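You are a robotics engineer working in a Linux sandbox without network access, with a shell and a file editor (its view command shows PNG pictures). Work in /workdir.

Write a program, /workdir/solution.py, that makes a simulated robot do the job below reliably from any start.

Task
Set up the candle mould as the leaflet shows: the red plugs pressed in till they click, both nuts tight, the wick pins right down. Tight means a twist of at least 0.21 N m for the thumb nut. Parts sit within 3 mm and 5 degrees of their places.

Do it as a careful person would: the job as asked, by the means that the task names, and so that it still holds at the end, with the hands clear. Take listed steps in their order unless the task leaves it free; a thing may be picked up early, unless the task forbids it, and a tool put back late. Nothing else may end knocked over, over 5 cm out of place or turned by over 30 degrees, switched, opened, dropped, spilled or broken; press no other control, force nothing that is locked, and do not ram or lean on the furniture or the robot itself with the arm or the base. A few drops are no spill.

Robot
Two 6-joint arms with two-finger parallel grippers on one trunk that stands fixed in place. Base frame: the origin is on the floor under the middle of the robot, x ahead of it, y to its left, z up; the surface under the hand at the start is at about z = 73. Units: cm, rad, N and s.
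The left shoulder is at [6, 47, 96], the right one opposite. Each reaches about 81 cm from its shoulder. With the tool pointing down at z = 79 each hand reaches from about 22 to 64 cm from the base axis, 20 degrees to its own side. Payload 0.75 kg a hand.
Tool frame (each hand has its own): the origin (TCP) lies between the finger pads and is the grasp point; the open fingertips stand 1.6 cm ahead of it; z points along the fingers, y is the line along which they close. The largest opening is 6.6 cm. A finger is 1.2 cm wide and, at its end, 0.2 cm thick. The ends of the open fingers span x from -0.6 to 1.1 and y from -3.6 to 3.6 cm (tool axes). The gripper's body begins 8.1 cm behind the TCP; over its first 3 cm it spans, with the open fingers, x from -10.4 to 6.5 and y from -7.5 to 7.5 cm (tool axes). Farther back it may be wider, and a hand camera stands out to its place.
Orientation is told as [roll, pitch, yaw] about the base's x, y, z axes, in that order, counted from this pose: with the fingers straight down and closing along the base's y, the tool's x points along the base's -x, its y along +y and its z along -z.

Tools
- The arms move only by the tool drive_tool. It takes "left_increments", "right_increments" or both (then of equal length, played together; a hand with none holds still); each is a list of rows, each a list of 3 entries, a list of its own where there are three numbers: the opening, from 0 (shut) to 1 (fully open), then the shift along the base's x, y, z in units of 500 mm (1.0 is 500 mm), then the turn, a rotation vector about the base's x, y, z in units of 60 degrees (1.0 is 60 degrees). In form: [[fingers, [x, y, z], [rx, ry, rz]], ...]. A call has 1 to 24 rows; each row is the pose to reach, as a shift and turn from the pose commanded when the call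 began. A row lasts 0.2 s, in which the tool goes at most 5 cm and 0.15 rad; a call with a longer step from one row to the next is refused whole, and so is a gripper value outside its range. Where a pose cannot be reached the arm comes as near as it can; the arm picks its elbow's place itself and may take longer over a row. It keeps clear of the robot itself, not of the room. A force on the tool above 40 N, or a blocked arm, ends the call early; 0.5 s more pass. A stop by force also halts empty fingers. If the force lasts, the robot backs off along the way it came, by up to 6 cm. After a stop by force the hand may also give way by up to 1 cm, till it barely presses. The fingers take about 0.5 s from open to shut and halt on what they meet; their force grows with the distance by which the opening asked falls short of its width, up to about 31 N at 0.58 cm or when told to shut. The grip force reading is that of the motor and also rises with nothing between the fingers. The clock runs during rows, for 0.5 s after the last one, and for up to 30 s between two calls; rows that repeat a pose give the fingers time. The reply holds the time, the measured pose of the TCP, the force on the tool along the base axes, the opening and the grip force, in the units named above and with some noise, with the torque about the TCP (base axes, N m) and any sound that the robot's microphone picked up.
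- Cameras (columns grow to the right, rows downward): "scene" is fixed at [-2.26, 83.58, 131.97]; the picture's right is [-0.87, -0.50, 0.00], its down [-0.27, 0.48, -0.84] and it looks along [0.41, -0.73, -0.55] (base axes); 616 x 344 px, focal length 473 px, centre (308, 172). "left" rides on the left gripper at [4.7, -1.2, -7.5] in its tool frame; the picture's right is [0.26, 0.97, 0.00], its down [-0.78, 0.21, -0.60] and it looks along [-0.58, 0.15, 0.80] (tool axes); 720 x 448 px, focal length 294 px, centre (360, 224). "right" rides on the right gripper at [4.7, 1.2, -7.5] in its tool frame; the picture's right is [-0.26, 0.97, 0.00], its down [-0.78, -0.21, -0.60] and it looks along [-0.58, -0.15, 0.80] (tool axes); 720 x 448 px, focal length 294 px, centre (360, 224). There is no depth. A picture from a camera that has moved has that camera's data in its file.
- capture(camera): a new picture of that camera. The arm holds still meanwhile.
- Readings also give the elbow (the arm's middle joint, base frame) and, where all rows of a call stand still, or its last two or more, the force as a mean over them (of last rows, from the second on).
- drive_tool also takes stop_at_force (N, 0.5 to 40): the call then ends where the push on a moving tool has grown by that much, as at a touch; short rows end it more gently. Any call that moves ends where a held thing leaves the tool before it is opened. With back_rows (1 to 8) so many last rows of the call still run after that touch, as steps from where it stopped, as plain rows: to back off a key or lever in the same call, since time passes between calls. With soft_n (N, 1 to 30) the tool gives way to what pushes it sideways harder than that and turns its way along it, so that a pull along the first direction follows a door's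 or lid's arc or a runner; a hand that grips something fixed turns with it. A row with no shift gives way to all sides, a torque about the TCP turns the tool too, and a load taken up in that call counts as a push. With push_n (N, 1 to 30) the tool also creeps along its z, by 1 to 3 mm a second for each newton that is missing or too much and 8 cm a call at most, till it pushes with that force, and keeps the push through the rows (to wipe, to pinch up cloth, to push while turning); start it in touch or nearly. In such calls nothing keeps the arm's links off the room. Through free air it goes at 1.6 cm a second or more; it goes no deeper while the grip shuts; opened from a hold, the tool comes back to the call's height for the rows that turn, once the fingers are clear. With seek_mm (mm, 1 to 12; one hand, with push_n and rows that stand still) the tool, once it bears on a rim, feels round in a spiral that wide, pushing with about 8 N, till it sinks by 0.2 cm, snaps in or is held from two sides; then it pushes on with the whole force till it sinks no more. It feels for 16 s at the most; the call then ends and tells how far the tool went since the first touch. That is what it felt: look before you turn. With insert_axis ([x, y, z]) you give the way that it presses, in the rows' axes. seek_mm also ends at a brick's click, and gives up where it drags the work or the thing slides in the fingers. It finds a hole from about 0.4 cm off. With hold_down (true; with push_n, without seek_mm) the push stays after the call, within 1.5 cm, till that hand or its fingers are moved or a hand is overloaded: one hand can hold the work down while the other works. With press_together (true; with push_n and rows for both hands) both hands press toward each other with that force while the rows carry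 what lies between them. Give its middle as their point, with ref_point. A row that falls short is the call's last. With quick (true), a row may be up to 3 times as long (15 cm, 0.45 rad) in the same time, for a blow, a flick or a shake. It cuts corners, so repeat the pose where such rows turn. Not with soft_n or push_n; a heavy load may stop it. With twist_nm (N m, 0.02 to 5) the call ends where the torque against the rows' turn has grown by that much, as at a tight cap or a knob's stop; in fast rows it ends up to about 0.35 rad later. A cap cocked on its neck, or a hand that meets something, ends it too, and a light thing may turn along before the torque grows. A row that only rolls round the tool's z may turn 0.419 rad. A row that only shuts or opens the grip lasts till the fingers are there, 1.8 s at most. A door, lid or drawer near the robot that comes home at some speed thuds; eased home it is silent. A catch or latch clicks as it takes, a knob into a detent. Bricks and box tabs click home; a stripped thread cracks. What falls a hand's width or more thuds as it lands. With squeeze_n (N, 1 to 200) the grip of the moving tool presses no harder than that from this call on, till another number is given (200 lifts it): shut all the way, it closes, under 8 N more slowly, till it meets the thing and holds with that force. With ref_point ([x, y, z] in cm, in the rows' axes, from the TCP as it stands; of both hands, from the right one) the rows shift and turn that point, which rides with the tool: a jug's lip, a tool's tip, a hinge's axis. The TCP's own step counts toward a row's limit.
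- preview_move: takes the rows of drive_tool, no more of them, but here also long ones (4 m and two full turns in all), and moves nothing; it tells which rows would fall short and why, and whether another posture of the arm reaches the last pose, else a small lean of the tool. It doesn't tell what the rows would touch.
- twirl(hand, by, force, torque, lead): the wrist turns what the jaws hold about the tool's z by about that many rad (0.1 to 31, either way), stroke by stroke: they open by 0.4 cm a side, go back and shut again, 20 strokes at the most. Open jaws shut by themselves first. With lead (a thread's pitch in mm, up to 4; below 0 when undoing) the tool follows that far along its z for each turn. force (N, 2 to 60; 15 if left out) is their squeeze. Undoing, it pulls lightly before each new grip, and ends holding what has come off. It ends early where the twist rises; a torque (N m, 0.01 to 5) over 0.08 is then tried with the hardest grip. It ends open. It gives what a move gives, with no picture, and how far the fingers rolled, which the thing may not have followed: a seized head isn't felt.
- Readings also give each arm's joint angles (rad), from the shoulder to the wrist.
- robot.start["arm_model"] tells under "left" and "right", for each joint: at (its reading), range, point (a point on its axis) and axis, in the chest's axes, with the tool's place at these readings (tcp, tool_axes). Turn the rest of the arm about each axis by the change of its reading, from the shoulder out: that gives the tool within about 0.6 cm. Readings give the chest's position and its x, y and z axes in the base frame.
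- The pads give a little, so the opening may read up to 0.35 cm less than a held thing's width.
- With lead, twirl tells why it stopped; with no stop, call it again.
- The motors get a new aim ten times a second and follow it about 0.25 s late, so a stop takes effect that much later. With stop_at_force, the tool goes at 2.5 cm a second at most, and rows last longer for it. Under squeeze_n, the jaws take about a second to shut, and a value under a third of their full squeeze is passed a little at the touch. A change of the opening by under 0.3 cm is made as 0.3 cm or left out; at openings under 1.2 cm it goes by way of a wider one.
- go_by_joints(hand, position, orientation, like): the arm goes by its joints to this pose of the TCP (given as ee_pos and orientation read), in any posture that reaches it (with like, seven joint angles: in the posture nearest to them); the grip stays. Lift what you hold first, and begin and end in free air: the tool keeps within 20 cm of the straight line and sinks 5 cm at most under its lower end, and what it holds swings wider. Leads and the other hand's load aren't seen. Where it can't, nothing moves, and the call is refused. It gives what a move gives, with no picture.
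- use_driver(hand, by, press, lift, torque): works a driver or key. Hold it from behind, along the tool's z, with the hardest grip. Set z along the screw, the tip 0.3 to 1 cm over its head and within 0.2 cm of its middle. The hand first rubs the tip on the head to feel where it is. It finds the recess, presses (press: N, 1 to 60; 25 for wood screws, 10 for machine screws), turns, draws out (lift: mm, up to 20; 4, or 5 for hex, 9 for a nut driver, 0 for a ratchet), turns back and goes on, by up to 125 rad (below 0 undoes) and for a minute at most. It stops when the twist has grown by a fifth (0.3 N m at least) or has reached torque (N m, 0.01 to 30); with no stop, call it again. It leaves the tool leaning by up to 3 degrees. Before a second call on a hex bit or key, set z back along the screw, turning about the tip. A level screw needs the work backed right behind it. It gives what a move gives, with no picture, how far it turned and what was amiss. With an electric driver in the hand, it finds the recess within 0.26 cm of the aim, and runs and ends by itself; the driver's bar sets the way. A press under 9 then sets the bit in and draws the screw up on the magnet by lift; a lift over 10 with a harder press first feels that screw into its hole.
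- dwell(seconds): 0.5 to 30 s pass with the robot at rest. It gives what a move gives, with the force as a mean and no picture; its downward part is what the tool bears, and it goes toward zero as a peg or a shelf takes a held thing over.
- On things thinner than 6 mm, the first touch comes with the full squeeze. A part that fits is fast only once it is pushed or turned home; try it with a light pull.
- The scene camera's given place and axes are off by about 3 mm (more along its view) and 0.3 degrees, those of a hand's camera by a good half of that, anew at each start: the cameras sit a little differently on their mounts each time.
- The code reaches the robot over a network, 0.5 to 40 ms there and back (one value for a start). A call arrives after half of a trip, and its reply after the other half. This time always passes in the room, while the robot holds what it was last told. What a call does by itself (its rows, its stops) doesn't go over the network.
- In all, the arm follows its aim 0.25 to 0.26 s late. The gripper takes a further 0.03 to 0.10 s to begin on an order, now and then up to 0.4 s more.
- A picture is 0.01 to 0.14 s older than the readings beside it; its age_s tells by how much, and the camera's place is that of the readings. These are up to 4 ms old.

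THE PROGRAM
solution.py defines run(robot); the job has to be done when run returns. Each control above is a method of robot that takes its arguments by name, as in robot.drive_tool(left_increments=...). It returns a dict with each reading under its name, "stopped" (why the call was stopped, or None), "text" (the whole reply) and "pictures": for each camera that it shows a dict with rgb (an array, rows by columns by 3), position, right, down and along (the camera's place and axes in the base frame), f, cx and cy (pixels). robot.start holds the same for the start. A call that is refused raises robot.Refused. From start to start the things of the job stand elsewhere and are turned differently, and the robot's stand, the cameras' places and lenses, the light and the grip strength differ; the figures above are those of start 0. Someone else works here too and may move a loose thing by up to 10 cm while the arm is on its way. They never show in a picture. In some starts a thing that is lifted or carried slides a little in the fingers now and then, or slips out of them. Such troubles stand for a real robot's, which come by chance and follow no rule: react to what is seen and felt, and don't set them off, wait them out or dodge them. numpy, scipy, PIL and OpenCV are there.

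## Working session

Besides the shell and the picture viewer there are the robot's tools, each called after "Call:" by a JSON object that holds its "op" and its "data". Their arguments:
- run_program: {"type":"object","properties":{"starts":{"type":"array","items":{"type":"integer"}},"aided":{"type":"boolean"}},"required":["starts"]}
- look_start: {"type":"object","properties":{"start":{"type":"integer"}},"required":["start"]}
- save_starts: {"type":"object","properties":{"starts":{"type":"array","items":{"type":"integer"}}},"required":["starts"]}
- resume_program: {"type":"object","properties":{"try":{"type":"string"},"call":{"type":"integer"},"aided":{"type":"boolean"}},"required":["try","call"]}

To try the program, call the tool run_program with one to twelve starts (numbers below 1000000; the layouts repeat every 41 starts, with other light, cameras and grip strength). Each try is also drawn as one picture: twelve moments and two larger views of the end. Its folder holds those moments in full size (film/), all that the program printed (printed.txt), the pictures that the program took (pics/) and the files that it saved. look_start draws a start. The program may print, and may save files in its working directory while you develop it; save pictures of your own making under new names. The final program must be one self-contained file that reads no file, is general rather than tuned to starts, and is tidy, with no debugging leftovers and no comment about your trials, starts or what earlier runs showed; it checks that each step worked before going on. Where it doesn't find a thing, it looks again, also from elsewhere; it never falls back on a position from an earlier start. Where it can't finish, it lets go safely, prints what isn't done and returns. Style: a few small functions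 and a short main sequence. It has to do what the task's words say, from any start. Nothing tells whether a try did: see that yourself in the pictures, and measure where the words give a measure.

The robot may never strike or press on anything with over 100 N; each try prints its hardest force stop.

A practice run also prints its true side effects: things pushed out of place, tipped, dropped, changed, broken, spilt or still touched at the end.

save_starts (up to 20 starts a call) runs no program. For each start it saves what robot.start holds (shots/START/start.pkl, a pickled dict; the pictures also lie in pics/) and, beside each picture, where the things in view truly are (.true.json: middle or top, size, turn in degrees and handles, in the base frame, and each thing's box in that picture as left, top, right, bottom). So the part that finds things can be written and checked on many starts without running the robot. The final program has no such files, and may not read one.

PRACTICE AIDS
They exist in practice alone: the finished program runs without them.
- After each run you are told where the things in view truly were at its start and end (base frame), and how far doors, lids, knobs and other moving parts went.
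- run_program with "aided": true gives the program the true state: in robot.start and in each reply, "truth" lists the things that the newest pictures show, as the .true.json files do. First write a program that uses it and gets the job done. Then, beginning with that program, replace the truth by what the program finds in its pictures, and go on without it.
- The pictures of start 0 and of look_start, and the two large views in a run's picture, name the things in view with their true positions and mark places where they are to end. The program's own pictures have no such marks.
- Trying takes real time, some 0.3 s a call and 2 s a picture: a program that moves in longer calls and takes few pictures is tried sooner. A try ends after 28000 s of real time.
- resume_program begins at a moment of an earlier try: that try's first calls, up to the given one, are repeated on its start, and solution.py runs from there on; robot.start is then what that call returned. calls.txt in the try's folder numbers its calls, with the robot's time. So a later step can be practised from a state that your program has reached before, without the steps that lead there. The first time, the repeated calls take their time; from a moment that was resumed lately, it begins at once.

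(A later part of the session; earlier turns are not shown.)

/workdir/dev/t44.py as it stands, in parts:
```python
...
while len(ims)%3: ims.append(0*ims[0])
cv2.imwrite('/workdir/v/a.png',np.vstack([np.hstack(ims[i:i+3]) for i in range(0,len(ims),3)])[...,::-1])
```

Call:
{"op": "run_program", "data": {"starts": [124,125,126,130,132,133,134,135,142,149,157,163]}}

```text
start 124: the program ran to its end; ended at 2141 s after 944 calls; force stops 0; side effects: mould plug2 on the floor; picture: runs/031_start124/film.png
truly, at the start (base frame, cm): pouring pan middle [32.3, -9.2, 73.7], turned -84.0 degrees; wick bar middle [40.1, -19.8, 73.6], turned -85.0 degrees; mould tube middle [55.9, -5.1, 77.2], turned 173.0 degrees; wick pin middle [58.2, -29.5, 80.0], turned -90.0 degrees; mould tube middle [43.8, -41.6, 77.2], turned 135.0 degrees; wick pin middle [58.2, -32.9, 80.0], turned -90.0 degrees; mould tube middle [34.5, -36.3, 77.2], turned -7.0 degrees; wick pin middle [58.2, -36.3, 80.0], turned -90.0 degrees; mould tube middle [49.3, -33.1, 77.2], turned 24.0 degrees; wick pin middle [58.2, -39.7, 80.0], turned -90.0 degrees; rubber plug middle [35.2, 18.3, 74.2], turned -76.0 degrees; rubber plug middle [31.5, 10.8, 74.2], turned -100.0 degrees; rubber plug middle [47.8, 18.2, 74.2], turned 113.0 degrees; rubber plug middle [42.2, 5.4, 74.2], turned 3.0 degrees; thumb nut middle [62.1, 17.8, 73.7], turned 163.0 degrees; thumb nut middle [56.4, 8.9, 73.7], turned -51.0 degrees
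truly, at the end (base frame, cm): pouring pan middle [32.3, -9.2, 73.7], turned -84.0 degrees; wick bar middle [40.1, -19.8, 73.6], turned -85.0 degrees; mould tube middle [39.6, -1.4, 77.2], turned -174.0 degrees; wick pin middle [58.2, -29.5, 80.0], turned -90.0 degrees; mould tube middle [43.8, -41.6, 77.2], turned 135.0 degrees; wick pin middle [58.2, -32.9, 80.0], turned -90.0 degrees; mould tube middle [34.5, -36.3, 77.2], turned -7.0 degrees; wick pin middle [58.2, -36.3, 80.0], turned -90.0 degrees; mould tube middle [49.3, -33.1, 77.2], turned 24.0 degrees; wick pin middle [58.2, -39.7, 80.0], turned -90.0 degrees; rubber plug middle [50.2, -17.5, 75.4], turned -138.0 degrees; rubber plug middle [50.2, -12.5, 75.4], turned -175.0 degrees; rubber plug middle [50.2, -7.5, 75.4], turned -4.0 degrees; thumb nut middle [62.1, 17.8, 73.7], turned 163.0 degrees; thumb nut middle [56.4, 8.9, 73.7], turned -51.0 degrees; tea packet middle [33.7, -59.0, 73.9], turned -90.0 degrees
Trying again, since a plug is not where it was left.
Not done: a plug could not be put in its place. Still to be put in place: plugs, tubes, pan, bar, nuts, pins.

start 125: the program ran to its end; ended at 1487 s after 682 calls; force stops 0; side effects: none; picture: runs/031_start125/film.png
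truly, at the start (base frame, cm): pouring pan middle [29.4, -10.4, 73.7], turned -95.0 degrees; wick bar middle [37.4, -12.3, 73.6], turned -94.0 degrees; mould tube middle [36.4, -33.0, 77.2], turned -47.0 degrees; wick pin middle [53.2, -24.5, 80.0], turned -90.0 degrees; mould tube middle [45.7, -42.4, 77.2], turned -138.0 degrees; wick pin middle [53.2, -27.9, 80.0], turned -90.0 degrees; mould tube middle [46.5, -33.6, 77.2], turned 174.0 degrees; wick pin middle [53.2, -31.3, 80.0], turned -90.0 degrees; mould tube middle [51.6, -13.3, 77.2], turned -38.0 degrees; wick pin middle [53.2, -34.7, 80.0], turned -90.0 degrees; rubber plug middle [28.1, 22.0, 74.2], turned 19.0 degrees; rubber plug middle [32.0, 7.7, 74.2], turned -77.0 degrees; rubber plug middle [35.7, 22.0, 74.2], turned 72.0 degrees; rubber plug middle [32.3, 15.7, 74.2], turned -86.0 degrees; thumb nut middle [49.3, 22.0, 73.7], turned 171.0 degrees; thumb nut middle [53.3, 14.8, 73.7], turned 153.0 degrees
truly, at the end (base frame, cm): pouring pan middle [45.2, -4.9, 84.8], turned 90.0 degrees; wick bar middle [45.2, -5.0, 86.1], turned -90.0 degrees; mould tube middle [45.2, 2.4, 79.8], turned -8.0 degrees; wick pin middle [45.3, 2.6, 82.1], turned -27.0 degrees; mould tube middle [45.2, -12.5, 79.8], turned -67.0 degrees; wick pin middle [45.3, -2.5, 82.1], turned -28.0 degrees; mould tube middle [45.2, -7.5, 79.8], turned -147.0 degrees; wick pin middle [45.3, -7.4, 82.1], turned -64.0 degrees; mould tube middle [45.2, -2.5, 79.8], turned -51.0 degrees; wick pin middle [45.2, -12.4, 82.1], turned -50.0 degrees; rubber plug middle [45.2, -2.5, 75.4], turned 99.0 degrees; rubber plug middle [45.2, -7.5, 75.4], turned -95.0 degrees; rubber plug middle [45.2, 2.5, 75.4], turned 116.0 degrees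; rubber plug middle [45.2, -12.5, 75.4], turned -174.0 degrees; thumb nut middle [45.2, 6.8, 87.4], turned 67.0 degrees; thumb nut middle [45.2, -16.8, 87.4], turned 128.0 degrees
The candle mould is set up.

start 126: the program ran to its end; ended at 1620 s after 717 calls; force stops 0; side effects: none; picture: runs/031_start126/film.png
truly, at the start (base frame, cm): wick bar middle [34.2, -9.3, 73.6], turned 85.0 degrees; mould tube middle [33.1, -37.0, 77.2], turned 147.0 degrees; wick pin middle [48.2, -24.5, 80.0], turned -90.0 degrees; mould tube middle [32.0, -28.2, 77.2], turned -74.0 degrees; wick pin middle [48.2, -27.9, 80.0], turned -90.0 degrees; mould tube middle [45.8, -18.5, 77.2], turned -29.0 degrees; wick pin middle [48.2, -31.3, 80.0], turned -90.0 degrees; mould tube middle [43.2, -39.9, 77.2], turned -122.0 degrees; wick pin middle [48.2, -34.7, 80.0], turned -90.0 degrees; rubber plug middle [33.8, 20.9, 74.2], turned -5.0 degrees; rubber plug middle [34.5, 9.0, 74.2], turned -88.0 degrees; thumb nut middle [45.6, 7.6, 73.7], turned 127.0 degrees; thumb nut middle [47.6, 15.4, 73.7], turned 136.0 degrees; mould leaflet middle [62.0, 3.0, 86.3], turned -89.0 degrees; beeswax tealight middle [32.7, -54.5, 73.8], turned -90.0 degrees; tea packet middle [23.7, -54.0, 73.9], turned -90.0 degrees
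truly, at the end (base frame, cm): pouring pan middle [40.2, -5.1, 84.8], turned -90.0 degrees; wick bar middle [40.2, -5.1, 86.1], turned 90.0 degrees; mould tube middle [40.2, -7.5, 79.8], turned -172.0 degrees; wick pin middle [40.3, 2.5, 82.1], turned -26.0 degrees; mould tube middle [40.2, 2.5, 79.8], turned -30.0 degrees; wick pin middle [40.2, -2.5, 82.1], turned -99.0 degrees; mould tube middle [40.2, -2.5, 79.8], turned -84.0 degrees; wick pin middle [40.3, -7.5, 82.1], turned -63.0 degrees; mould tube middle [40.3, -12.5, 79.8], turned -65.0 degrees; wick pin middle [40.1, -12.6, 82.1], turned -61.0 degrees; rubber plug middle [40.2, 2.5, 75.4], turned -161.0 degrees; rubber plug middle [40.2, -2.5, 75.4], turned 50.0 degrees; rubber plug middle [40.2, -7.5, 75.4], turned 5.0 degrees; rubber plug middle [40.2, -12.5, 75.4], turned -162.0 degrees; thumb nut middle [40.2, -16.8, 87.4], turned 79.0 degrees; thumb nut middle [40.2, 6.8, 87.4], turned 99.0 degrees
Trying again, since out of the left arm's reach.
The candle mould is set up.

start 130: the program ran to its end; ended at 1647 s after 709 calls; force stops 0; side effects: none; picture: runs/031_start130/film.png
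truly, at the start (base frame, cm): pouring pan middle [32.3, -7.2, 73.7], turned -95.0 degrees; wick bar middle [41.8, 2.7, 73.6], turned -98.0 degrees; mould tube middle [55.1, -9.8, 77.2], turned -169.0 degrees; wick pin middle [58.2, -14.5, 80.0], turned -90.0 degrees; mould tube middle [35.3, -26.0, 77.2], turned 14.0 degrees; wick pin middle [58.2, -17.9, 80.0], turned -90.0 degrees; mould tube middle [50.6, -35.2, 77.2], turned 130.0 degrees; wick pin middle [58.2, -21.3, 80.0], turned -90.0 degrees; mould tube middle [56.4, -1.5, 77.2], turned -108.0 degrees; wick pin middle [58.2, -24.7, 80.0], turned -90.0 degrees; rubber plug middle [36.1, 33.6, 74.2], turned -93.0 degrees; rubber plug middle [33.9, 25.5, 74.2], turned -89.0 degrees; rubber plug middle [45.7, 35.2, 74.2], turned -12.0 degrees; rubber plug middle [33.0, 14.1, 74.2], turned -136.0 degrees; thumb nut middle [52.8, 31.7, 73.7], turned 140.0 degrees; thumb nut middle [48.7, 25.8, 73.7], turned -96.0 degrees
truly, at the end (base frame, cm): pouring pan middle [50.2, 5.1, 84.8], turned -90.0 degrees; wick bar middle [50.2, 5.0, 86.1], turned -90.0 degrees; mould tube middle [50.2, -2.5, 79.8], turned -138.0 degrees; wick pin middle [50.3, 2.6, 82.1], turned -49.0 degrees; mould tube middle [50.3, 7.5, 79.8], turned -7.0 degrees; wick pin middle [50.2, -2.4, 82.1], turned -48.0 degrees; mould tube middle [50.1, 2.5, 79.8], turned 138.0 degrees; wick pin middle [50.1, 7.5, 82.1], turned -101.0 degrees; mould tube middle [50.2, 12.6, 79.8], turned -155.0 degrees; wick pin middle [50.1, 12.4, 82.1], turned -109.0 degrees; rubber plug middle [50.2, 12.5, 75.4], turned -5.0 degrees; rubber plug middle [50.2, -2.5, 75.4], turned -66.0 degrees; rubber plug middle [50.2, 7.5, 75.4], turned 21.0 degrees;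 rubber plug middle [50.2, 2.5, 75.4], turned -130.0 degrees; thumb nut middle [50.2, 16.8, 87.4], turned 84.0 degrees; thumb nut middle [50.2, -6.8, 87.4], turned -161.0 degrees
Trying again, since a plug is not where it was.
The candle mould is set up.

start 132: the program ran to its end; ended at 1567 s after 706 calls; force stops 0; side effects: none; picture: runs/031_start132/film.png
truly, at the start (base frame, cm): pouring pan middle [28.3, 11.5, 73.7], turned 94.0 degrees; wick bar middle [38.0, 6.2, 73.6], turned -92.0 degrees; mould tube middle [39.4, -18.3, 77.2], turned -150.0 degrees; wick pin middle [53.2, -9.5, 80.0], turned -90.0 degrees; mould tube middle [31.3, -18.6, 77.2], turned 146.0 degrees; wick pin middle [53.2, -12.9, 80.0], turned -90.0 degrees; mould tube middle [50.2, -30.7, 77.2], turned -7.0 degrees; wick pin middle [53.2, -16.3, 80.0], turned -90.0 degrees; mould tube middle [32.8, -7.2, 77.2], turned -98.0 degrees; wick pin middle [53.2, -19.7, 80.0], turned -90.0 degrees; rubber plug middle [27.3, 38.4, 74.2], turned -136.0 degrees; rubber plug middle [27.3, 30.1, 74.2], turned -98.0 degrees; rubber plug middle [43.0, 30.2, 74.2], turned -101.0 degrees; rubber plug middle [36.9, 23.4, 74.2], turned -92.0 degrees; thumb nut middle [51.1, 37.4, 73.7], turned -32.0 degrees; thumb nut middle [52.0, 21.0, 73.7], turned -92.0 degrees
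truly, at the end (base frame, cm): pouring pan middle [45.2, 10.0, 84.8], turned -90.0 degrees; wick bar middle [45.2, 9.9, 86.1], turned -90.0 degrees; mould tube middle [45.2, 12.5, 79.8], turned -170.0 degrees; wick pin middle [45.3, 17.3, 82.1], turned -29.0 degrees; mould tube middle [45.2, 7.5, 79.8], turned 103.0 degrees; wick pin middle [45.1, 12.4, 82.1], turned -45.0 degrees; mould tube middle [45.2, 2.5, 79.8], turned 48.0 degrees; wick pin middle [45.3, 7.5, 82.1], turned -32.0 degrees; mould tube middle [45.3, 17.5, 79.8], turned -119.0 degrees; wick pin middle [45.2, 2.4, 82.1], turned -45.0 degrees; rubber plug middle [45.2, 17.5, 75.4], turned -31.0 degrees; rubber plug middle [45.2, 12.5, 75.4], turned -102.0 degrees; rubber plug middle [45.2, 7.5, 75.4], turned -121.0 degrees; rubber plug middle [45.2, 2.5, 75.4], turned -115.0 degrees; thumb nut middle [45.2, 21.8, 87.4], turned -92.0 degrees; thumb nut middle [45.2, -1.8, 87.4], turned -147.0 degrees
The candle mould is set up.

start 133: the program ran to its end; ended at 1476 s after 656 calls; force stops 0; side effects: none; picture: runs/031_start133/film.png
truly, at the start (base frame, cm): wick bar middle [31.6, -5.0, 73.6], turned -93.0 degrees; mould tube middle [45.7, -7.0, 77.2], turned 104.0 degrees; wick pin middle [48.2, -24.5, 80.0], turned -90.0 degrees; mould tube middle [32.1, -23.4, 77.2], turned -102.0 degrees; wick pin middle [48.2, -27.9, 80.0], turned -90.0 degrees; mould tube middle [52.1, -41.4, 77.2], turned -42.0 degrees; wick pin middle [48.2, -31.3, 80.0], turned -90.0 degrees; mould tube middle [48.1, -18.9, 77.2], turned 88.0 degrees; wick pin middle [48.2, -34.7, 80.0], turned -90.0 degrees; rubber plug middle [26.2, 16.4, 74.2], turned -71.0 degrees; rubber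 plug middle [27.0, 24.1, 74.2], turned 93.0 degrees; rubber plug middle [39.1, 12.7, 74.2], turned -177.0 degrees; thumb nut middle [31.9, 18.3, 73.7], turned -92.0 degrees; thumb nut middle [48.1, 17.5, 73.7], turned 115.0 degrees; mould leaflet middle [62.2, -12.1, 86.3], turned -91.0 degrees; beeswax tealight middle [32.7, -54.5, 73.8], turned -90.0 degrees
truly, at the end (base frame, cm): pouring pan middle [40.1, -5.1, 84.8], turned -90.0 degrees; wick bar middle [40.1, -5.1, 86.1], turned -90.0 degrees; mould tube middle [40.2, 2.5, 79.8], turned 115.0 degrees; wick pin middle [40.2, 2.5, 82.1], turned -26.0 degrees; mould tube middle [40.3, -7.5, 79.8], turned -82.0 degrees; wick pin middle [40.2, -2.5, 82.1], turned -98.0 degrees; mould tube middle [40.2, -12.5, 79.8], turned 45.0 degrees; wick pin middle [40.2, -7.5, 82.1], turned -62.0 degrees; mould tube middle [40.2, -2.5, 79.8], turned 46.0 degrees; wick pin middle [40.2, -12.5, 82.1], turned -60.0 degrees; rubber plug middle [40.2, 2.5, 75.4], turned 127.0 degrees; rubber plug middle [40.2, -7.5, 75.4], turned -23.0 degrees; rubber plug middle [40.2, -2.5, 75.4], turned 83.0 degrees; rubber plug middle [40.2, -12.5, 75.4], turned -125.0 degrees; thumb nut middle [40.2, -16.8, 87.4], turned -169.0 degrees; thumb nut middle [40.2, 6.8, 87.4], turned 39.0 degrees
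The candle mould is set up.

start 134: the program ran to its end; ended at 1571 s after 700 calls; force stops 0; side effects: none; picture: runs/031_start134/film.png
truly, at the start (base frame, cm): pouring pan middle [27.4, -3.6, 73.7], turned -94.0 degrees; wick bar middle [37.3, 2.4, 73.6], turned 100.0 degrees; mould tube middle [53.0, -38.6, 77.2], turned 103.0 degrees; wick pin middle [53.2, -19.5, 80.0], turned -90.0 degrees; mould tube middle [32.9, -30.0, 77.2], turned -34.0 degrees; wick pin middle [53.2, -22.9, 80.0], turned -90.0 degrees; mould tube middle [36.5, -21.4, 77.2], turned -84.0 degrees; wick pin middle [53.2, -26.3, 80.0], turned -90.0 degrees; mould tube middle [51.7, -12.8, 77.2], turned -179.0 degrees; wick pin middle [53.2, -29.7, 80.0], turned -90.0 degrees; rubber plug middle [26.8, 27.3, 74.2], turned 90.0 degrees; rubber plug middle [32.7, 28.7, 74.2], turned 80.0 degrees; rubber plug middle [41.7, 31.1, 74.2], turned -132.0 degrees; rubber plug middle [50.0, 16.4, 74.2], turned -59.0 degrees; thumb nut middle [47.7, 29.2, 73.7], turned 173.0 degrees; thumb nut middle [50.9, 23.3, 73.7], turned -16.0 degrees
truly, at the end (base frame, cm): pouring pan middle [45.2, 0.0, 84.8], turned -90.0 degrees; wick bar middle [45.1, -0.1, 86.1], turned -90.0 degrees; mould tube middle [45.2, -7.5, 79.8], turned 163.0 degrees; wick pin middle [45.2, 7.5, 82.1], turned -28.0 degrees; mould tube middle [45.2, 2.4, 79.8], turned 33.0 degrees; wick pin middle [45.2, 2.5, 82.1], turned -30.0 degrees; mould tube middle [45.2, 7.5, 79.8], turned -21.0 degrees; mould tube middle [45.3, -2.5, 79.8], turned 109.0 degrees; rubber plug middle [45.2, -2.5, 75.4], turned 143.0 degrees; rubber plug middle [45.2, 2.5, 75.4], turned 65.0 degrees; rubber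 plug middle [45.2, 7.5, 75.4], turned -133.0 degrees; rubber plug middle [45.2, -7.5, 75.4], turned -39.0 degrees; thumb nut middle [45.2, 11.8, 87.4], turned 106.0 degrees; tea packet middle [28.7, -49.0, 73.9], turned -90.0 degrees; beeswax tealight middle [37.7, -49.5, 73.8], turned -90.0 degrees; balm tin middle [27.7, -59.5, 73.9], turned -90.0 degrees
Trying again, since a bar is not where it was.
Trying again, since stopped in row 15 (left hand): the held thing left the tool; the commanded pose is now the measured one.
The candle mould is set up.

start 135: the program ran to its end; ended at 874 s after 414 calls; force stops 1, the hardest at 40 N; side effects: none; picture: runs/031_start135/film.png
truly, at the start (base frame, cm): pouring pan middle [36.7, -13.3, 73.7], turned -84.0 degrees; wick bar middle [46.8, -7.1, 73.6], turned -86.0 degrees; mould tube middle [60.7, -16.7, 77.2], turned -94.0 degrees; wick pin middle [63.2, -24.5, 80.0], turned -90.0 degrees; mould tube middle [45.0, -41.7, 77.2], turned -113.0 degrees; wick pin middle [63.2, -27.9, 80.0], turned -90.0 degrees; mould tube middle [49.6, -33.7, 77.2], turned -61.0 degrees; wick pin middle [63.2, -31.3, 80.0], turned -90.0 degrees; mould tube middle [36.4, -36.6, 77.2], turned -41.0 degrees; wick pin middle [63.2, -34.7, 80.0], turned -90.0 degrees; rubber plug middle [37.6, 24.4, 74.2], turned -58.0 degrees; rubber plug middle [40.1, 16.4, 74.2], turned -113.0 degrees; rubber plug middle [51.9, 15.7, 74.2], turned -90.0 degrees; rubber plug middle [46.2, 15.0, 74.2], turned -90.0 degrees; thumb nut middle [71.1, 22.7, 73.7], turned 38.0 degrees; thumb nut middle [39.7, 6.5, 73.7], turned 124.0 degrees
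truly, at the end (base frame, cm): pouring pan middle [36.7, -13.3, 73.7], turned -84.0 degrees; wick bar middle [46.8, -7.1, 73.6], turned -86.0 degrees; mould tube middle [44.4, -25.7, 77.2], turned -122.0 degrees; wick pin middle [63.2, -24.5, 80.0], turned -90.0 degrees; mould tube middle [45.0, -41.7, 77.2], turned -113.0 degrees; wick pin middle [63.2, -27.9, 80.0], turned -90.0 degrees; mould tube middle [49.6, -33.7, 77.2], turned -61.0 degrees; wick pin middle [63.2, -31.3, 80.0], turned -90.0 degrees; mould tube middle [36.4, -36.6, 77.2], turned -41.0 degrees; wick pin middle [63.2, -34.7, 80.0], turned -90.0 degrees; rubber plug middle [37.6, 24.4, 74.2], turned -58.0 degrees; rubber plug middle [40.1, 16.4, 74.2], turned -113.0 degrees; rubber plug middle [55.2, -7.5, 75.4], turned -162.0 degrees; rubber plug middle [55.2, -12.5, 75.5], turned -158.0 degrees; thumb nut middle [71.1, 22.7, 73.7], turned 38.0 degrees; thumb nut middle [39.7, 6.5, 73.7], turned 124.0 degrees
Trying again, since a plug does not click.
Trying again, since stopped in row 4 (right hand): the held thing left the tool; the commanded pose is now the measured one.
Trying again, since stopped in row 4 (right hand): the held thing left the tool; the commanded pose is now the measured one.
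Trying again, since stopped in row 4 (right hand): the held thing left the tool; the commanded pose is now the measured one.
Trying again, since a plug does not click.
Trying again, since stopped in row 8 (right hand): the force on the tool passed its limit at 40 N (the readings are from after the stop); the commanded pose is now the measured one.
Trying again, since stopped in row 4 (right hand): the held thing left the tool; the commanded pose is now the measured one.
Trying again, since a plug does not click.
Trying again, since a plug does not click.
Trying again, since a plug does not click.
Trying again, since stopped in row 4 (right hand): the held thing left the tool; the commanded pose is now the measured one.
Not done: a plug could not be put in its place. Still to be put in place: plugs, tubes, pan, bar, nuts, pins.

start 142: the program ran to its end; ended at 1675 s after 735 calls; force stops 0; side effects: none; picture: runs/031_start142/film.png
truly, at the start (base frame, cm): pouring pan middle [29.2, 10.4, 73.7], turned -88.0 degrees; wick bar middle [38.2, 8.3, 73.6], turned 87.0 degrees; mould tube middle [38.7, -11.8, 77.2], turned -94.0 degrees; wick pin middle [53.2, -9.5, 80.0], turned -90.0 degrees; mould tube middle [45.0, -26.5, 77.2], turned -168.0 degrees; wick pin middle [53.2, -12.9, 80.0], turned -90.0 degrees; mould tube middle [50.7, 18.4, 77.2], turned 69.0 degrees; wick pin middle [53.2, -16.3, 80.0], turned -90.0 degrees; mould tube middle [45.9, -10.9, 77.2], turned -150.0 degrees; wick pin middle [53.2, -19.7, 80.0], turned -90.0 degrees; rubber plug middle [31.1, 36.5, 74.2], turned -106.0 degrees; rubber plug middle [31.4, 28.8, 74.2], turned -102.0 degrees; rubber plug middle [38.6, 34.9, 74.2], turned -87.0 degrees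; rubber plug middle [40.7, 28.3, 74.2], turned -150.0 degrees; thumb nut middle [48.0, 33.0, 73.7], turned 57.0 degrees; thumb nut middle [49.6, 25.7, 73.7], turned -7.0 degrees
truly, at the end (base frame, cm): pouring pan middle [45.2, 10.0, 84.8], turned 90.0 degrees; wick bar middle [45.2, 10.0, 86.1], turned 90.0 degrees; mould tube middle [45.3, 7.6, 79.8], turned -113.0 degrees; wick pin middle [45.3, 17.4, 82.1], turned -28.0 degrees; mould tube middle [45.2, 2.5, 79.8], turned -119.0 degrees; wick pin middle [45.1, 12.4, 82.1], turned -34.0 degrees; mould tube middle [45.2, 17.5, 79.8], turned 64.0 degrees; wick pin middle [45.2, 7.5, 82.1], turned -33.0 degrees; mould tube middle [45.2, 12.5, 79.8], turned -100.0 degrees; wick pin middle [45.2, 2.5, 82.1], turned -42.0 degrees; rubber plug middle [45.2, 17.5, 75.4], turned -34.0 degrees; rubber plug middle [45.2, 7.5, 75.4], turned -113.0 degrees; rubber plug middle [45.2, 12.5, 75.4], turned -108.0 degrees; rubber plug middle [45.2, 2.5, 75.4], turned 165.0 degrees; thumb nut middle [45.2, 21.8, 87.4], turned -49.0 degrees; thumb nut middle [45.2, -1.8, 87.4], turned -39.0 degrees
Trying again, since the fingers got no good hold of a bar.
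Trying again, since stopped in row 8 (left hand): the held thing left the tool; the commanded pose is now the measured one.
The candle mould is set up.

start 149: the program ran to its end; ended at 1479 s after 662 calls; force stops 0; side effects: none; picture: runs/031_start149/film.png
truly, at the start (base frame, cm): pouring pan middle [22.8, -2.2, 73.7], turned -98.0 degrees; wick bar middle [31.8, 3.1, 73.6], turned -93.0 degrees; mould tube middle [62.4, -27.3, 77.2], turned -114.0 degrees; wick pin middle [48.2, -14.5, 80.0], turned -90.0 degrees; mould tube middle [37.1, -26.5, 77.2], turned 170.0 degrees; wick pin middle [48.2, -17.9, 80.0], turned -90.0 degrees; mould tube middle [31.3, -18.8, 77.2], turned -170.0 degrees; wick pin middle [48.2, -21.3, 80.0], turned -90.0 degrees; mould tube middle [41.6, -16.0, 77.2], turned -59.0 degrees; wick pin middle [48.2, -24.7, 80.0], turned -90.0 degrees; rubber plug middle [25.1, 32.5, 74.2], turned 38.0 degrees; rubber plug middle [23.3, 21.7, 74.2], turned -108.0 degrees; rubber plug middle [42.8, 25.9, 74.2], turned -121.0 degrees; rubber plug middle [33.0, 22.9, 74.2], turned -93.0 degrees; thumb nut middle [44.9, 34.6, 73.7], turned 144.0 degrees; thumb nut middle [48.0, 15.3, 73.7], turned -163.0 degrees
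truly, at the end (base frame, cm): pouring pan middle [40.2, 4.9, 84.8], turned -90.0 degrees; wick bar middle [40.1, 5.0, 86.1], turned -90.0 degrees; mould tube middle [40.2, -2.5, 79.8], turned -55.0 degrees; wick pin middle [40.2, 12.5, 82.1], turned -8.0 degrees; mould tube middle [40.2, 2.4, 79.8], turned -168.0 degrees; wick pin middle [40.2, 7.6, 82.1], turned -19.0 degrees; mould tube middle [40.2, 7.5, 79.8], turned 140.0 degrees; wick pin middle [40.2, 2.5, 82.1], turned -29.0 degrees; mould tube middle [40.2, 12.5, 79.8], turned -16.0 degrees; wick pin middle [40.2, -2.4, 82.1], turned -53.0 degrees; rubber plug middle [40.2, 12.5, 75.4], turned -30.0 degrees; rubber plug middle [40.2, 7.5, 75.4], turned -151.0 degrees; rubber plug middle [40.2, 2.5, 75.4], turned -143.0 degrees; rubber plug middle [40.2, -2.5, 75.4], turned -83.0 degrees; thumb nut middle [40.2, 16.8, 87.4], turned 41.0 degrees; thumb nut middle [40.2, -6.8, 87.4], turned 100.0 degrees
The candle mould is set up.

start 157: the program ran to its end; ended at 601 s after 256 calls; force stops 0; side effects: none; picture: runs/031_start157/film.png
truly, at the start (base frame, cm): pouring pan middle [24.7, 7.9, 73.7], turned -91.0 degrees; wick bar middle [34.7, 3.7, 73.6], turned -87.0 degrees; mould tube middle [31.3, -31.7, 77.2], turned -7.0 degrees; wick pin middle [48.2, -14.5, 80.0], turned -90.0 degrees; mould tube middle [33.1, -20.4, 77.2], turned -77.0 degrees; wick pin middle [48.2, -17.9, 80.0], turned -90.0 degrees; mould tube middle [55.1, -28.3, 77.2], turned 58.0 degrees; wick pin middle [48.2, -21.3, 80.0], turned -90.0 degrees; mould tube middle [39.2, -19.2, 77.2], turned -126.0 degrees; wick pin middle [48.2, -24.7, 80.0], turned -90.0 degrees; rubber plug middle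 [24.0, 26.9, 74.2], turned -76.0 degrees; rubber plug middle [32.2, 32.4, 74.2], turned -92.0 degrees; rubber plug middle [40.4, 25.7, 74.2], turned -85.0 degrees; thumb nut middle [38.4, 32.3, 73.7], turned 126.0 degrees; thumb nut middle [46.6, 23.2, 73.7], turned -96.0 degrees; mould leaflet middle [60.8, 2.1, 86.3], turned -89.0 degrees
truly, at the end (base frame, cm): pouring pan middle [24.7, 7.9, 73.7], turned -91.0 degrees; wick bar middle [34.7, 3.7, 73.6], turned -87.0 degrees; mould tube middle [31.3, -31.7, 77.2], turned -7.0 degrees; wick pin middle [48.2, -14.5, 80.0], turned -90.0 degrees; mould tube middle [33.1, -20.4, 77.2], turned -77.0 degrees; wick pin middle [48.2, -17.9, 80.0], turned -90.0 degrees; mould tube middle [55.1, -28.3, 77.2], turned 58.0 degrees; wick pin middle [48.2, -21.3, 80.0], turned -90.0 degrees; mould tube middle [39.2, -19.2, 77.2], turned -126.0 degrees; wick pin middle [48.2, -24.7, 80.0], turned -90.0 degrees; rubber plug middle [40.2, 7.5, 75.4], turned -150.0 degrees; rubber plug middle [40.2, 2.5, 75.4], turned -116.0 degrees; rubber plug middle [40.2, -2.5, 75.4], turned -100.0 degrees; thumb nut middle [38.4, 32.3, 73.7], turned 126.0 degrees; thumb nut middle [46.6, 23.2, 73.7], turned -96.0 degrees; beeswax tealight middle [32.7, -44.5, 73.8], turned -90.0 degrees
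Trying again, since a plug is not where it was.
Not done: there is no way to bring a plug to its place. Still to be put in place: plugs, tubes, pan, bar, nuts, pins.

start 163: the program ran to its end; ended at 1444 s after 679 calls; force stops 0; side effects: none; picture: runs/031_start163/film.png
truly, at the start (base frame, cm): pouring pan middle [33.6, -4.9, 73.7], turned -84.0 degrees; wick bar middle [44.1, -8.7, 73.6], turned -81.0 degrees; mould tube middle [44.9, -35.0, 77.2], turned -45.0 degrees; wick pin middle [58.2, -19.5, 80.0], turned -90.0 degrees; mould tube middle [43.4, -29.2, 77.2], turned -179.0 degrees; wick pin middle [58.2, -22.9, 80.0], turned -90.0 degrees; mould tube middle [51.5, -19.8, 77.2], turned 16.0 degrees; wick pin middle [58.2, -26.3, 80.0], turned -90.0 degrees; mould tube middle [73.6, -22.2, 77.2], turned -28.0 degrees; wick pin middle [58.2, -29.7, 80.0], turned -90.0 degrees; rubber plug middle [33.2, 29.1, 74.2], turned -18.0 degrees; rubber plug middle [37.1, 15.5, 74.2], turned 127.0 degrees; rubber plug middle [47.1, 32.7, 74.2], turned 20.0 degrees; rubber plug middle [44.5, 12.1, 74.2], turned 76.0 degrees; thumb nut middle [42.1, 22.8, 73.7], turned -127.0 degrees; thumb nut middle [51.7, 24.9, 73.7], turned 13.0 degrees
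truly, at the end (base frame, cm): pouring pan middle [50.2, 0.0, 84.8], turned -90.0 degrees; wick bar middle [50.2, 0.1, 86.1], turned -90.0 degrees; mould tube middle [50.3, -2.5, 79.8], turned -17.0 degrees; wick pin middle [50.3, 2.5, 82.1], turned -33.0 degrees; mould tube middle [50.2, 2.5, 79.8], turned -120.0 degrees; wick pin middle [50.3, -2.4, 82.1], turned -33.0 degrees; mould tube middle [50.2, 7.4, 79.8], turned 0.0 degrees; wick pin middle [50.3, -7.5, 82.1], turned -47.0 degrees; mould tube middle [50.2, -7.5, 79.8], turned 77.0 degrees; wick pin middle [50.2, 7.5, 82.1], turned -94.0 degrees; rubber plug middle [50.2, 2.5, 75.4], turned -20.0 degrees; rubber plug middle [50.2, -2.5, 75.4], turned 77.0 degrees; rubber plug middle [50.2, 7.5, 75.4], turned 34.0 degrees; rubber plug middle [50.2, -7.5, 75.4], turned 28.0 degrees; thumb nut middle [50.2, -11.8, 87.4], turned 112.0 degrees; thumb nut middle [50.2, 11.8, 87.4], turned -54.0 degrees
The candle mould is set up.
```

```bash
cd /workdir/runs; for s in 124 135 157; do ls 031_start$s | tr '\n' ' '; ls 031_start$s/pics | wc -l; done; ls 031_start124/pics | head -8; cat 031_start124/pics/$(ls 031_start124/pics | grep json | tail -1); grep -n capture 031_start124/calls.txt | sed -n 24,60p | tr '\n' ';'
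```

```text
calls.txt film film.png pics printed.txt solution.py 820
calls.txt film film.png pics printed.txt solution.py 184
calls.txt film film.png pics printed.txt solution.py 194
000_left.json
000_left.png
000_right.json
000_right.png
000_scene.json
000_scene.png
009_left.json
009_left.png
{"position": [47.57, -40.69, 107.48], "right": [-0.9738, 0.2254, -0.028], "down": [0.1769, 0.8301, 0.5287], "along": [0.1424, 0.5099, -0.8484], "f": 293.7, "cx": 360.0, "cy": 224.0, "age_s": 0.031}54:54 93.3 s capture;58:58 132.4 s capture;64:64 143.1 s capture;71:71 154.3 s capture;73:73 160.4 s capture;80:80 179.2 s capture;90:90 196.1 s capture;92:92 202.0 s capture;99:99 214.9 s capture;107:107 226.5 s capture;111:111 240.2 s capture;117:117 249.3 s capture;123:123 256.8 s capture;128:128 271.3 s capture;135:135 285.4 s capture;143:143 296.7 s capture;147:147 308.6 s capture;153:153 318.5 s capture;159:159 325.9 s capture;162:162 332.7 s capture;166:166 339.7 s capture;168:168 342.4 s capture;170:170 345.2 s capture;176:176 367.6 s capture;178:178 370.5 s capture;180:180 373.5 s capture;185:185 395.1 s capture;187:187 398.0 s capture;189:189 400.1 s capture;191:191 402.4 s capture;193:193 405.4 s capture;195:195 407.3 s capture;197:197 409.6 s capture;199:199 413.6 s capture;201:201 416.8 s capture;203:203 418.5 s capture;205:205 421.0 s capture;
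```

View /workdir/runs/031_start157/film.png

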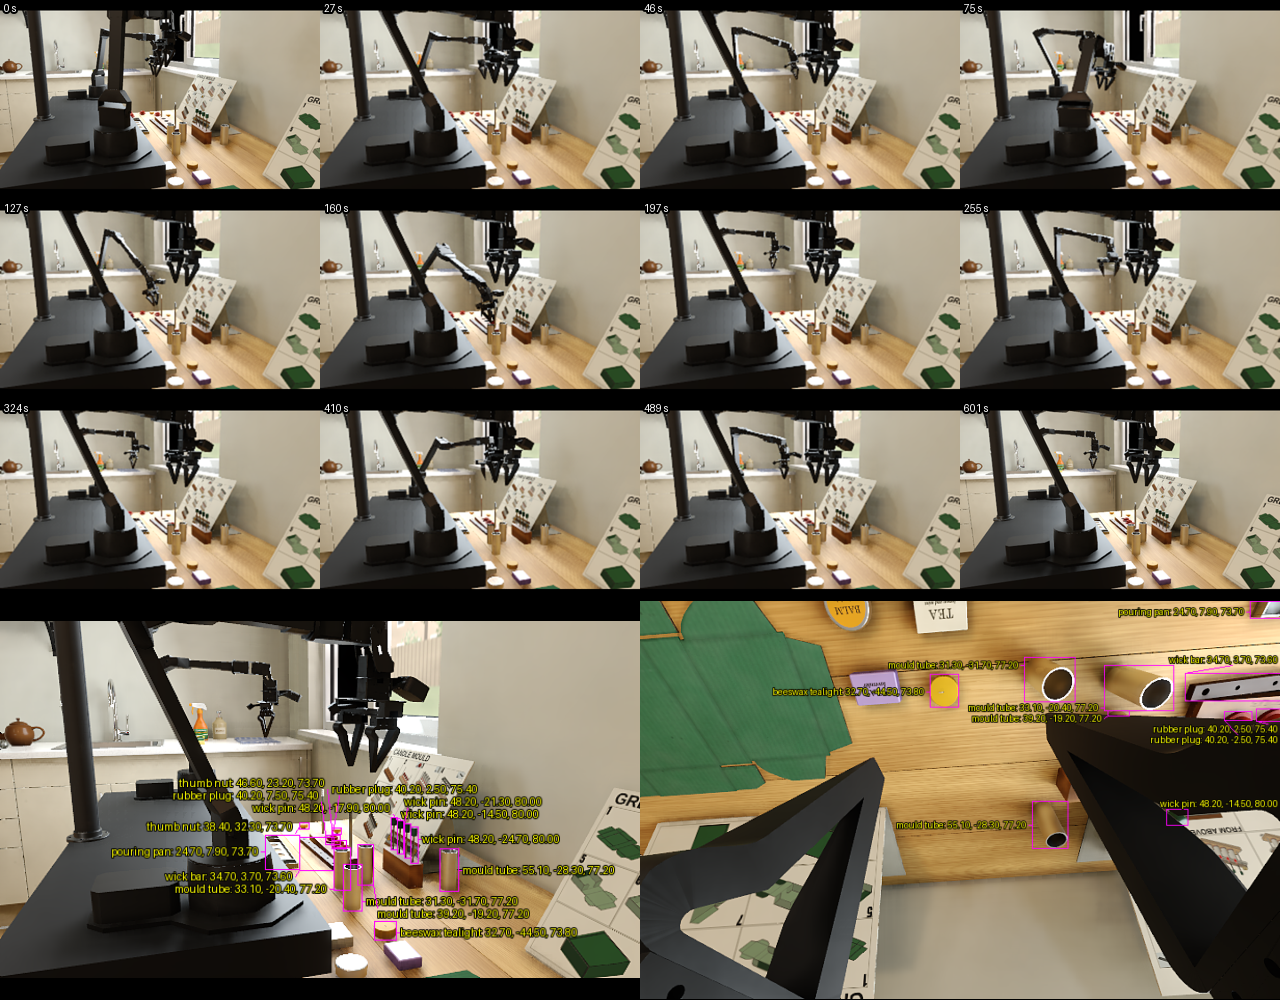

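```bash
cd /workdir/dev; cat > sheet.py <<'EOF'
import sys,glob,cv2,numpy as np,os
# contact sheet from pics/: sheet.py RUN a b [w]
run,a,b=sys.argv[1],int(sys.argv[2]),int(sys.argv[3]); w=int(sys.argv[4]) if len(sys.argv)>4 else 480; ims=[]
for f in sorted(glob.glob(f'/workdir/runs/{run}/pics/*.png'),key=lambda f:int(os.path.basename(f).split('_')[0])):
    n=int(os.path.basename(f).split('_')[0])
    if a<=n<=b:
        im=cv2.resize(cv2.imread(f),(w,w*448//720),interpolation=cv2.INTER_AREA); cv2.putText(im,os.path.basename(f)[:-4],(5,18),0,.6,(0,255,255),2); ims.append(im)
c=1440//w
while len(ims)%c: ims.append(0*ims[0])
cv2.imwrite('/workdir/v/a.png',np.vstack([np.hstack(ims[i:i+c]) for i in range(0,len(ims),c)]))
EOF
ls ../runs/031_start157/pics | grep png | tr '\n' ' '; grep capture ../runs/031_start157/calls.txt | sed -n 22,70p | awk '{printf "%s:%s ",$1,$2}'; python sheet.py 031_start157 60 135 360
```

```text
000_left.png 000_right.png 000_scene.png 008_left.png 010_left.png 013_left.png 015_left.png 018_left.png 020_left.png 023_left.png 025_left.png 028_left.png 030_left.png 033_left.png 035_left.png 039_right.png 041_right.png 044_right.png 046_right.png 049_right.png 051_right.png 054_right.png 056_right.png 059_right.png 061_right.png 064_right.png 066_right.png 071_left.png 081_left.png 088_left.png 097_left.png 100_left.png 103_left.png 105_left.png 108_left.png 113_right.png 116_right.png 118_right.png 123_left.png 125_left.png 127_left.png 130_left.png 132_left.png 134_left.png 136_left.png 139_left.png 141_left.png 143_left.png 145_left.png 149_right.png 151_right.png 153_right.png 155_right.png 157_right.png 160_right.png 162_right.png 164_right.png 166_right.png 169_right.png 171_right.png 175_left.png 184_left.png 195_left.png 198_left.png 206_left.png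 216_left.png 220_left.png 222_left.png 224_left.png 230_right.png 232_right.png 234_right.png 239_left.png 241_left.png 243_left.png 245_left.png 247_left.png 249_left.png 251_left.png 253_left.png 256_left.png 258_left.png 260_left.png 263_right.png 265_right.png 267_right.png 269_right.png 271_right.png 274_right.png 276_right.png 278_right.png 280_right.png 282_right.png 284_right.png 289_left.png 291_left.png 293_left.png 49:87.0 51:88.7 53:91.4 56:127.2 64:147.9 70:156.3 78:168.0 80:173.7 83:179.1 85:181.8 87:184.7 91:204.8 93:207.8 95:210.7 99:232.1 101:235.7 103:237.8 105:240.7 107:244.9 109:247.6 111:251.9 113:255.5 115:259.8 117:262.9 119:266.1 122:272.2 124:275.9 126:278.0 128:280.7 130:284.4 132:286.5 134:290.9 136:294.6 138:298.8 140:302.1 142:305.4 145:327.0 153:348.9 163:364.1 166:372.0 173:390.5 183:406.1 186:410.7 188:413.4 190:416.1 195:437.9 197:440.9 199:443.3 203:461.1 
```

View /workdir/v/a.png

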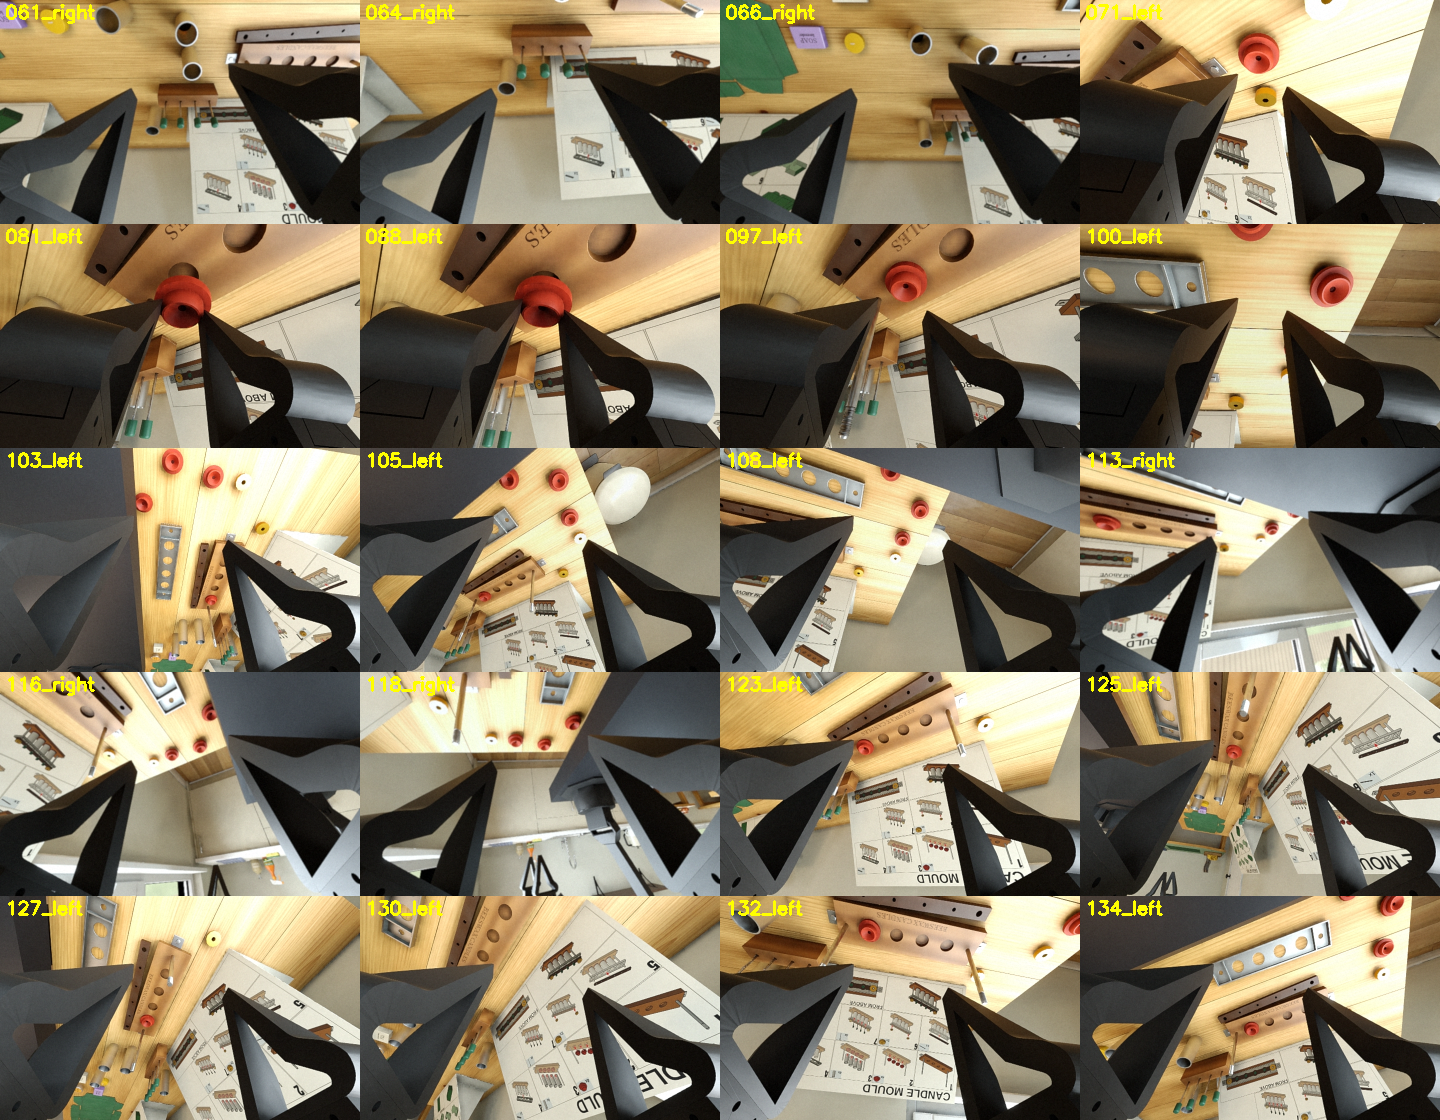

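```bash
cd /workdir/dev; python sheet.py 031_start124 70 205 480
```

```text
(no output)
```

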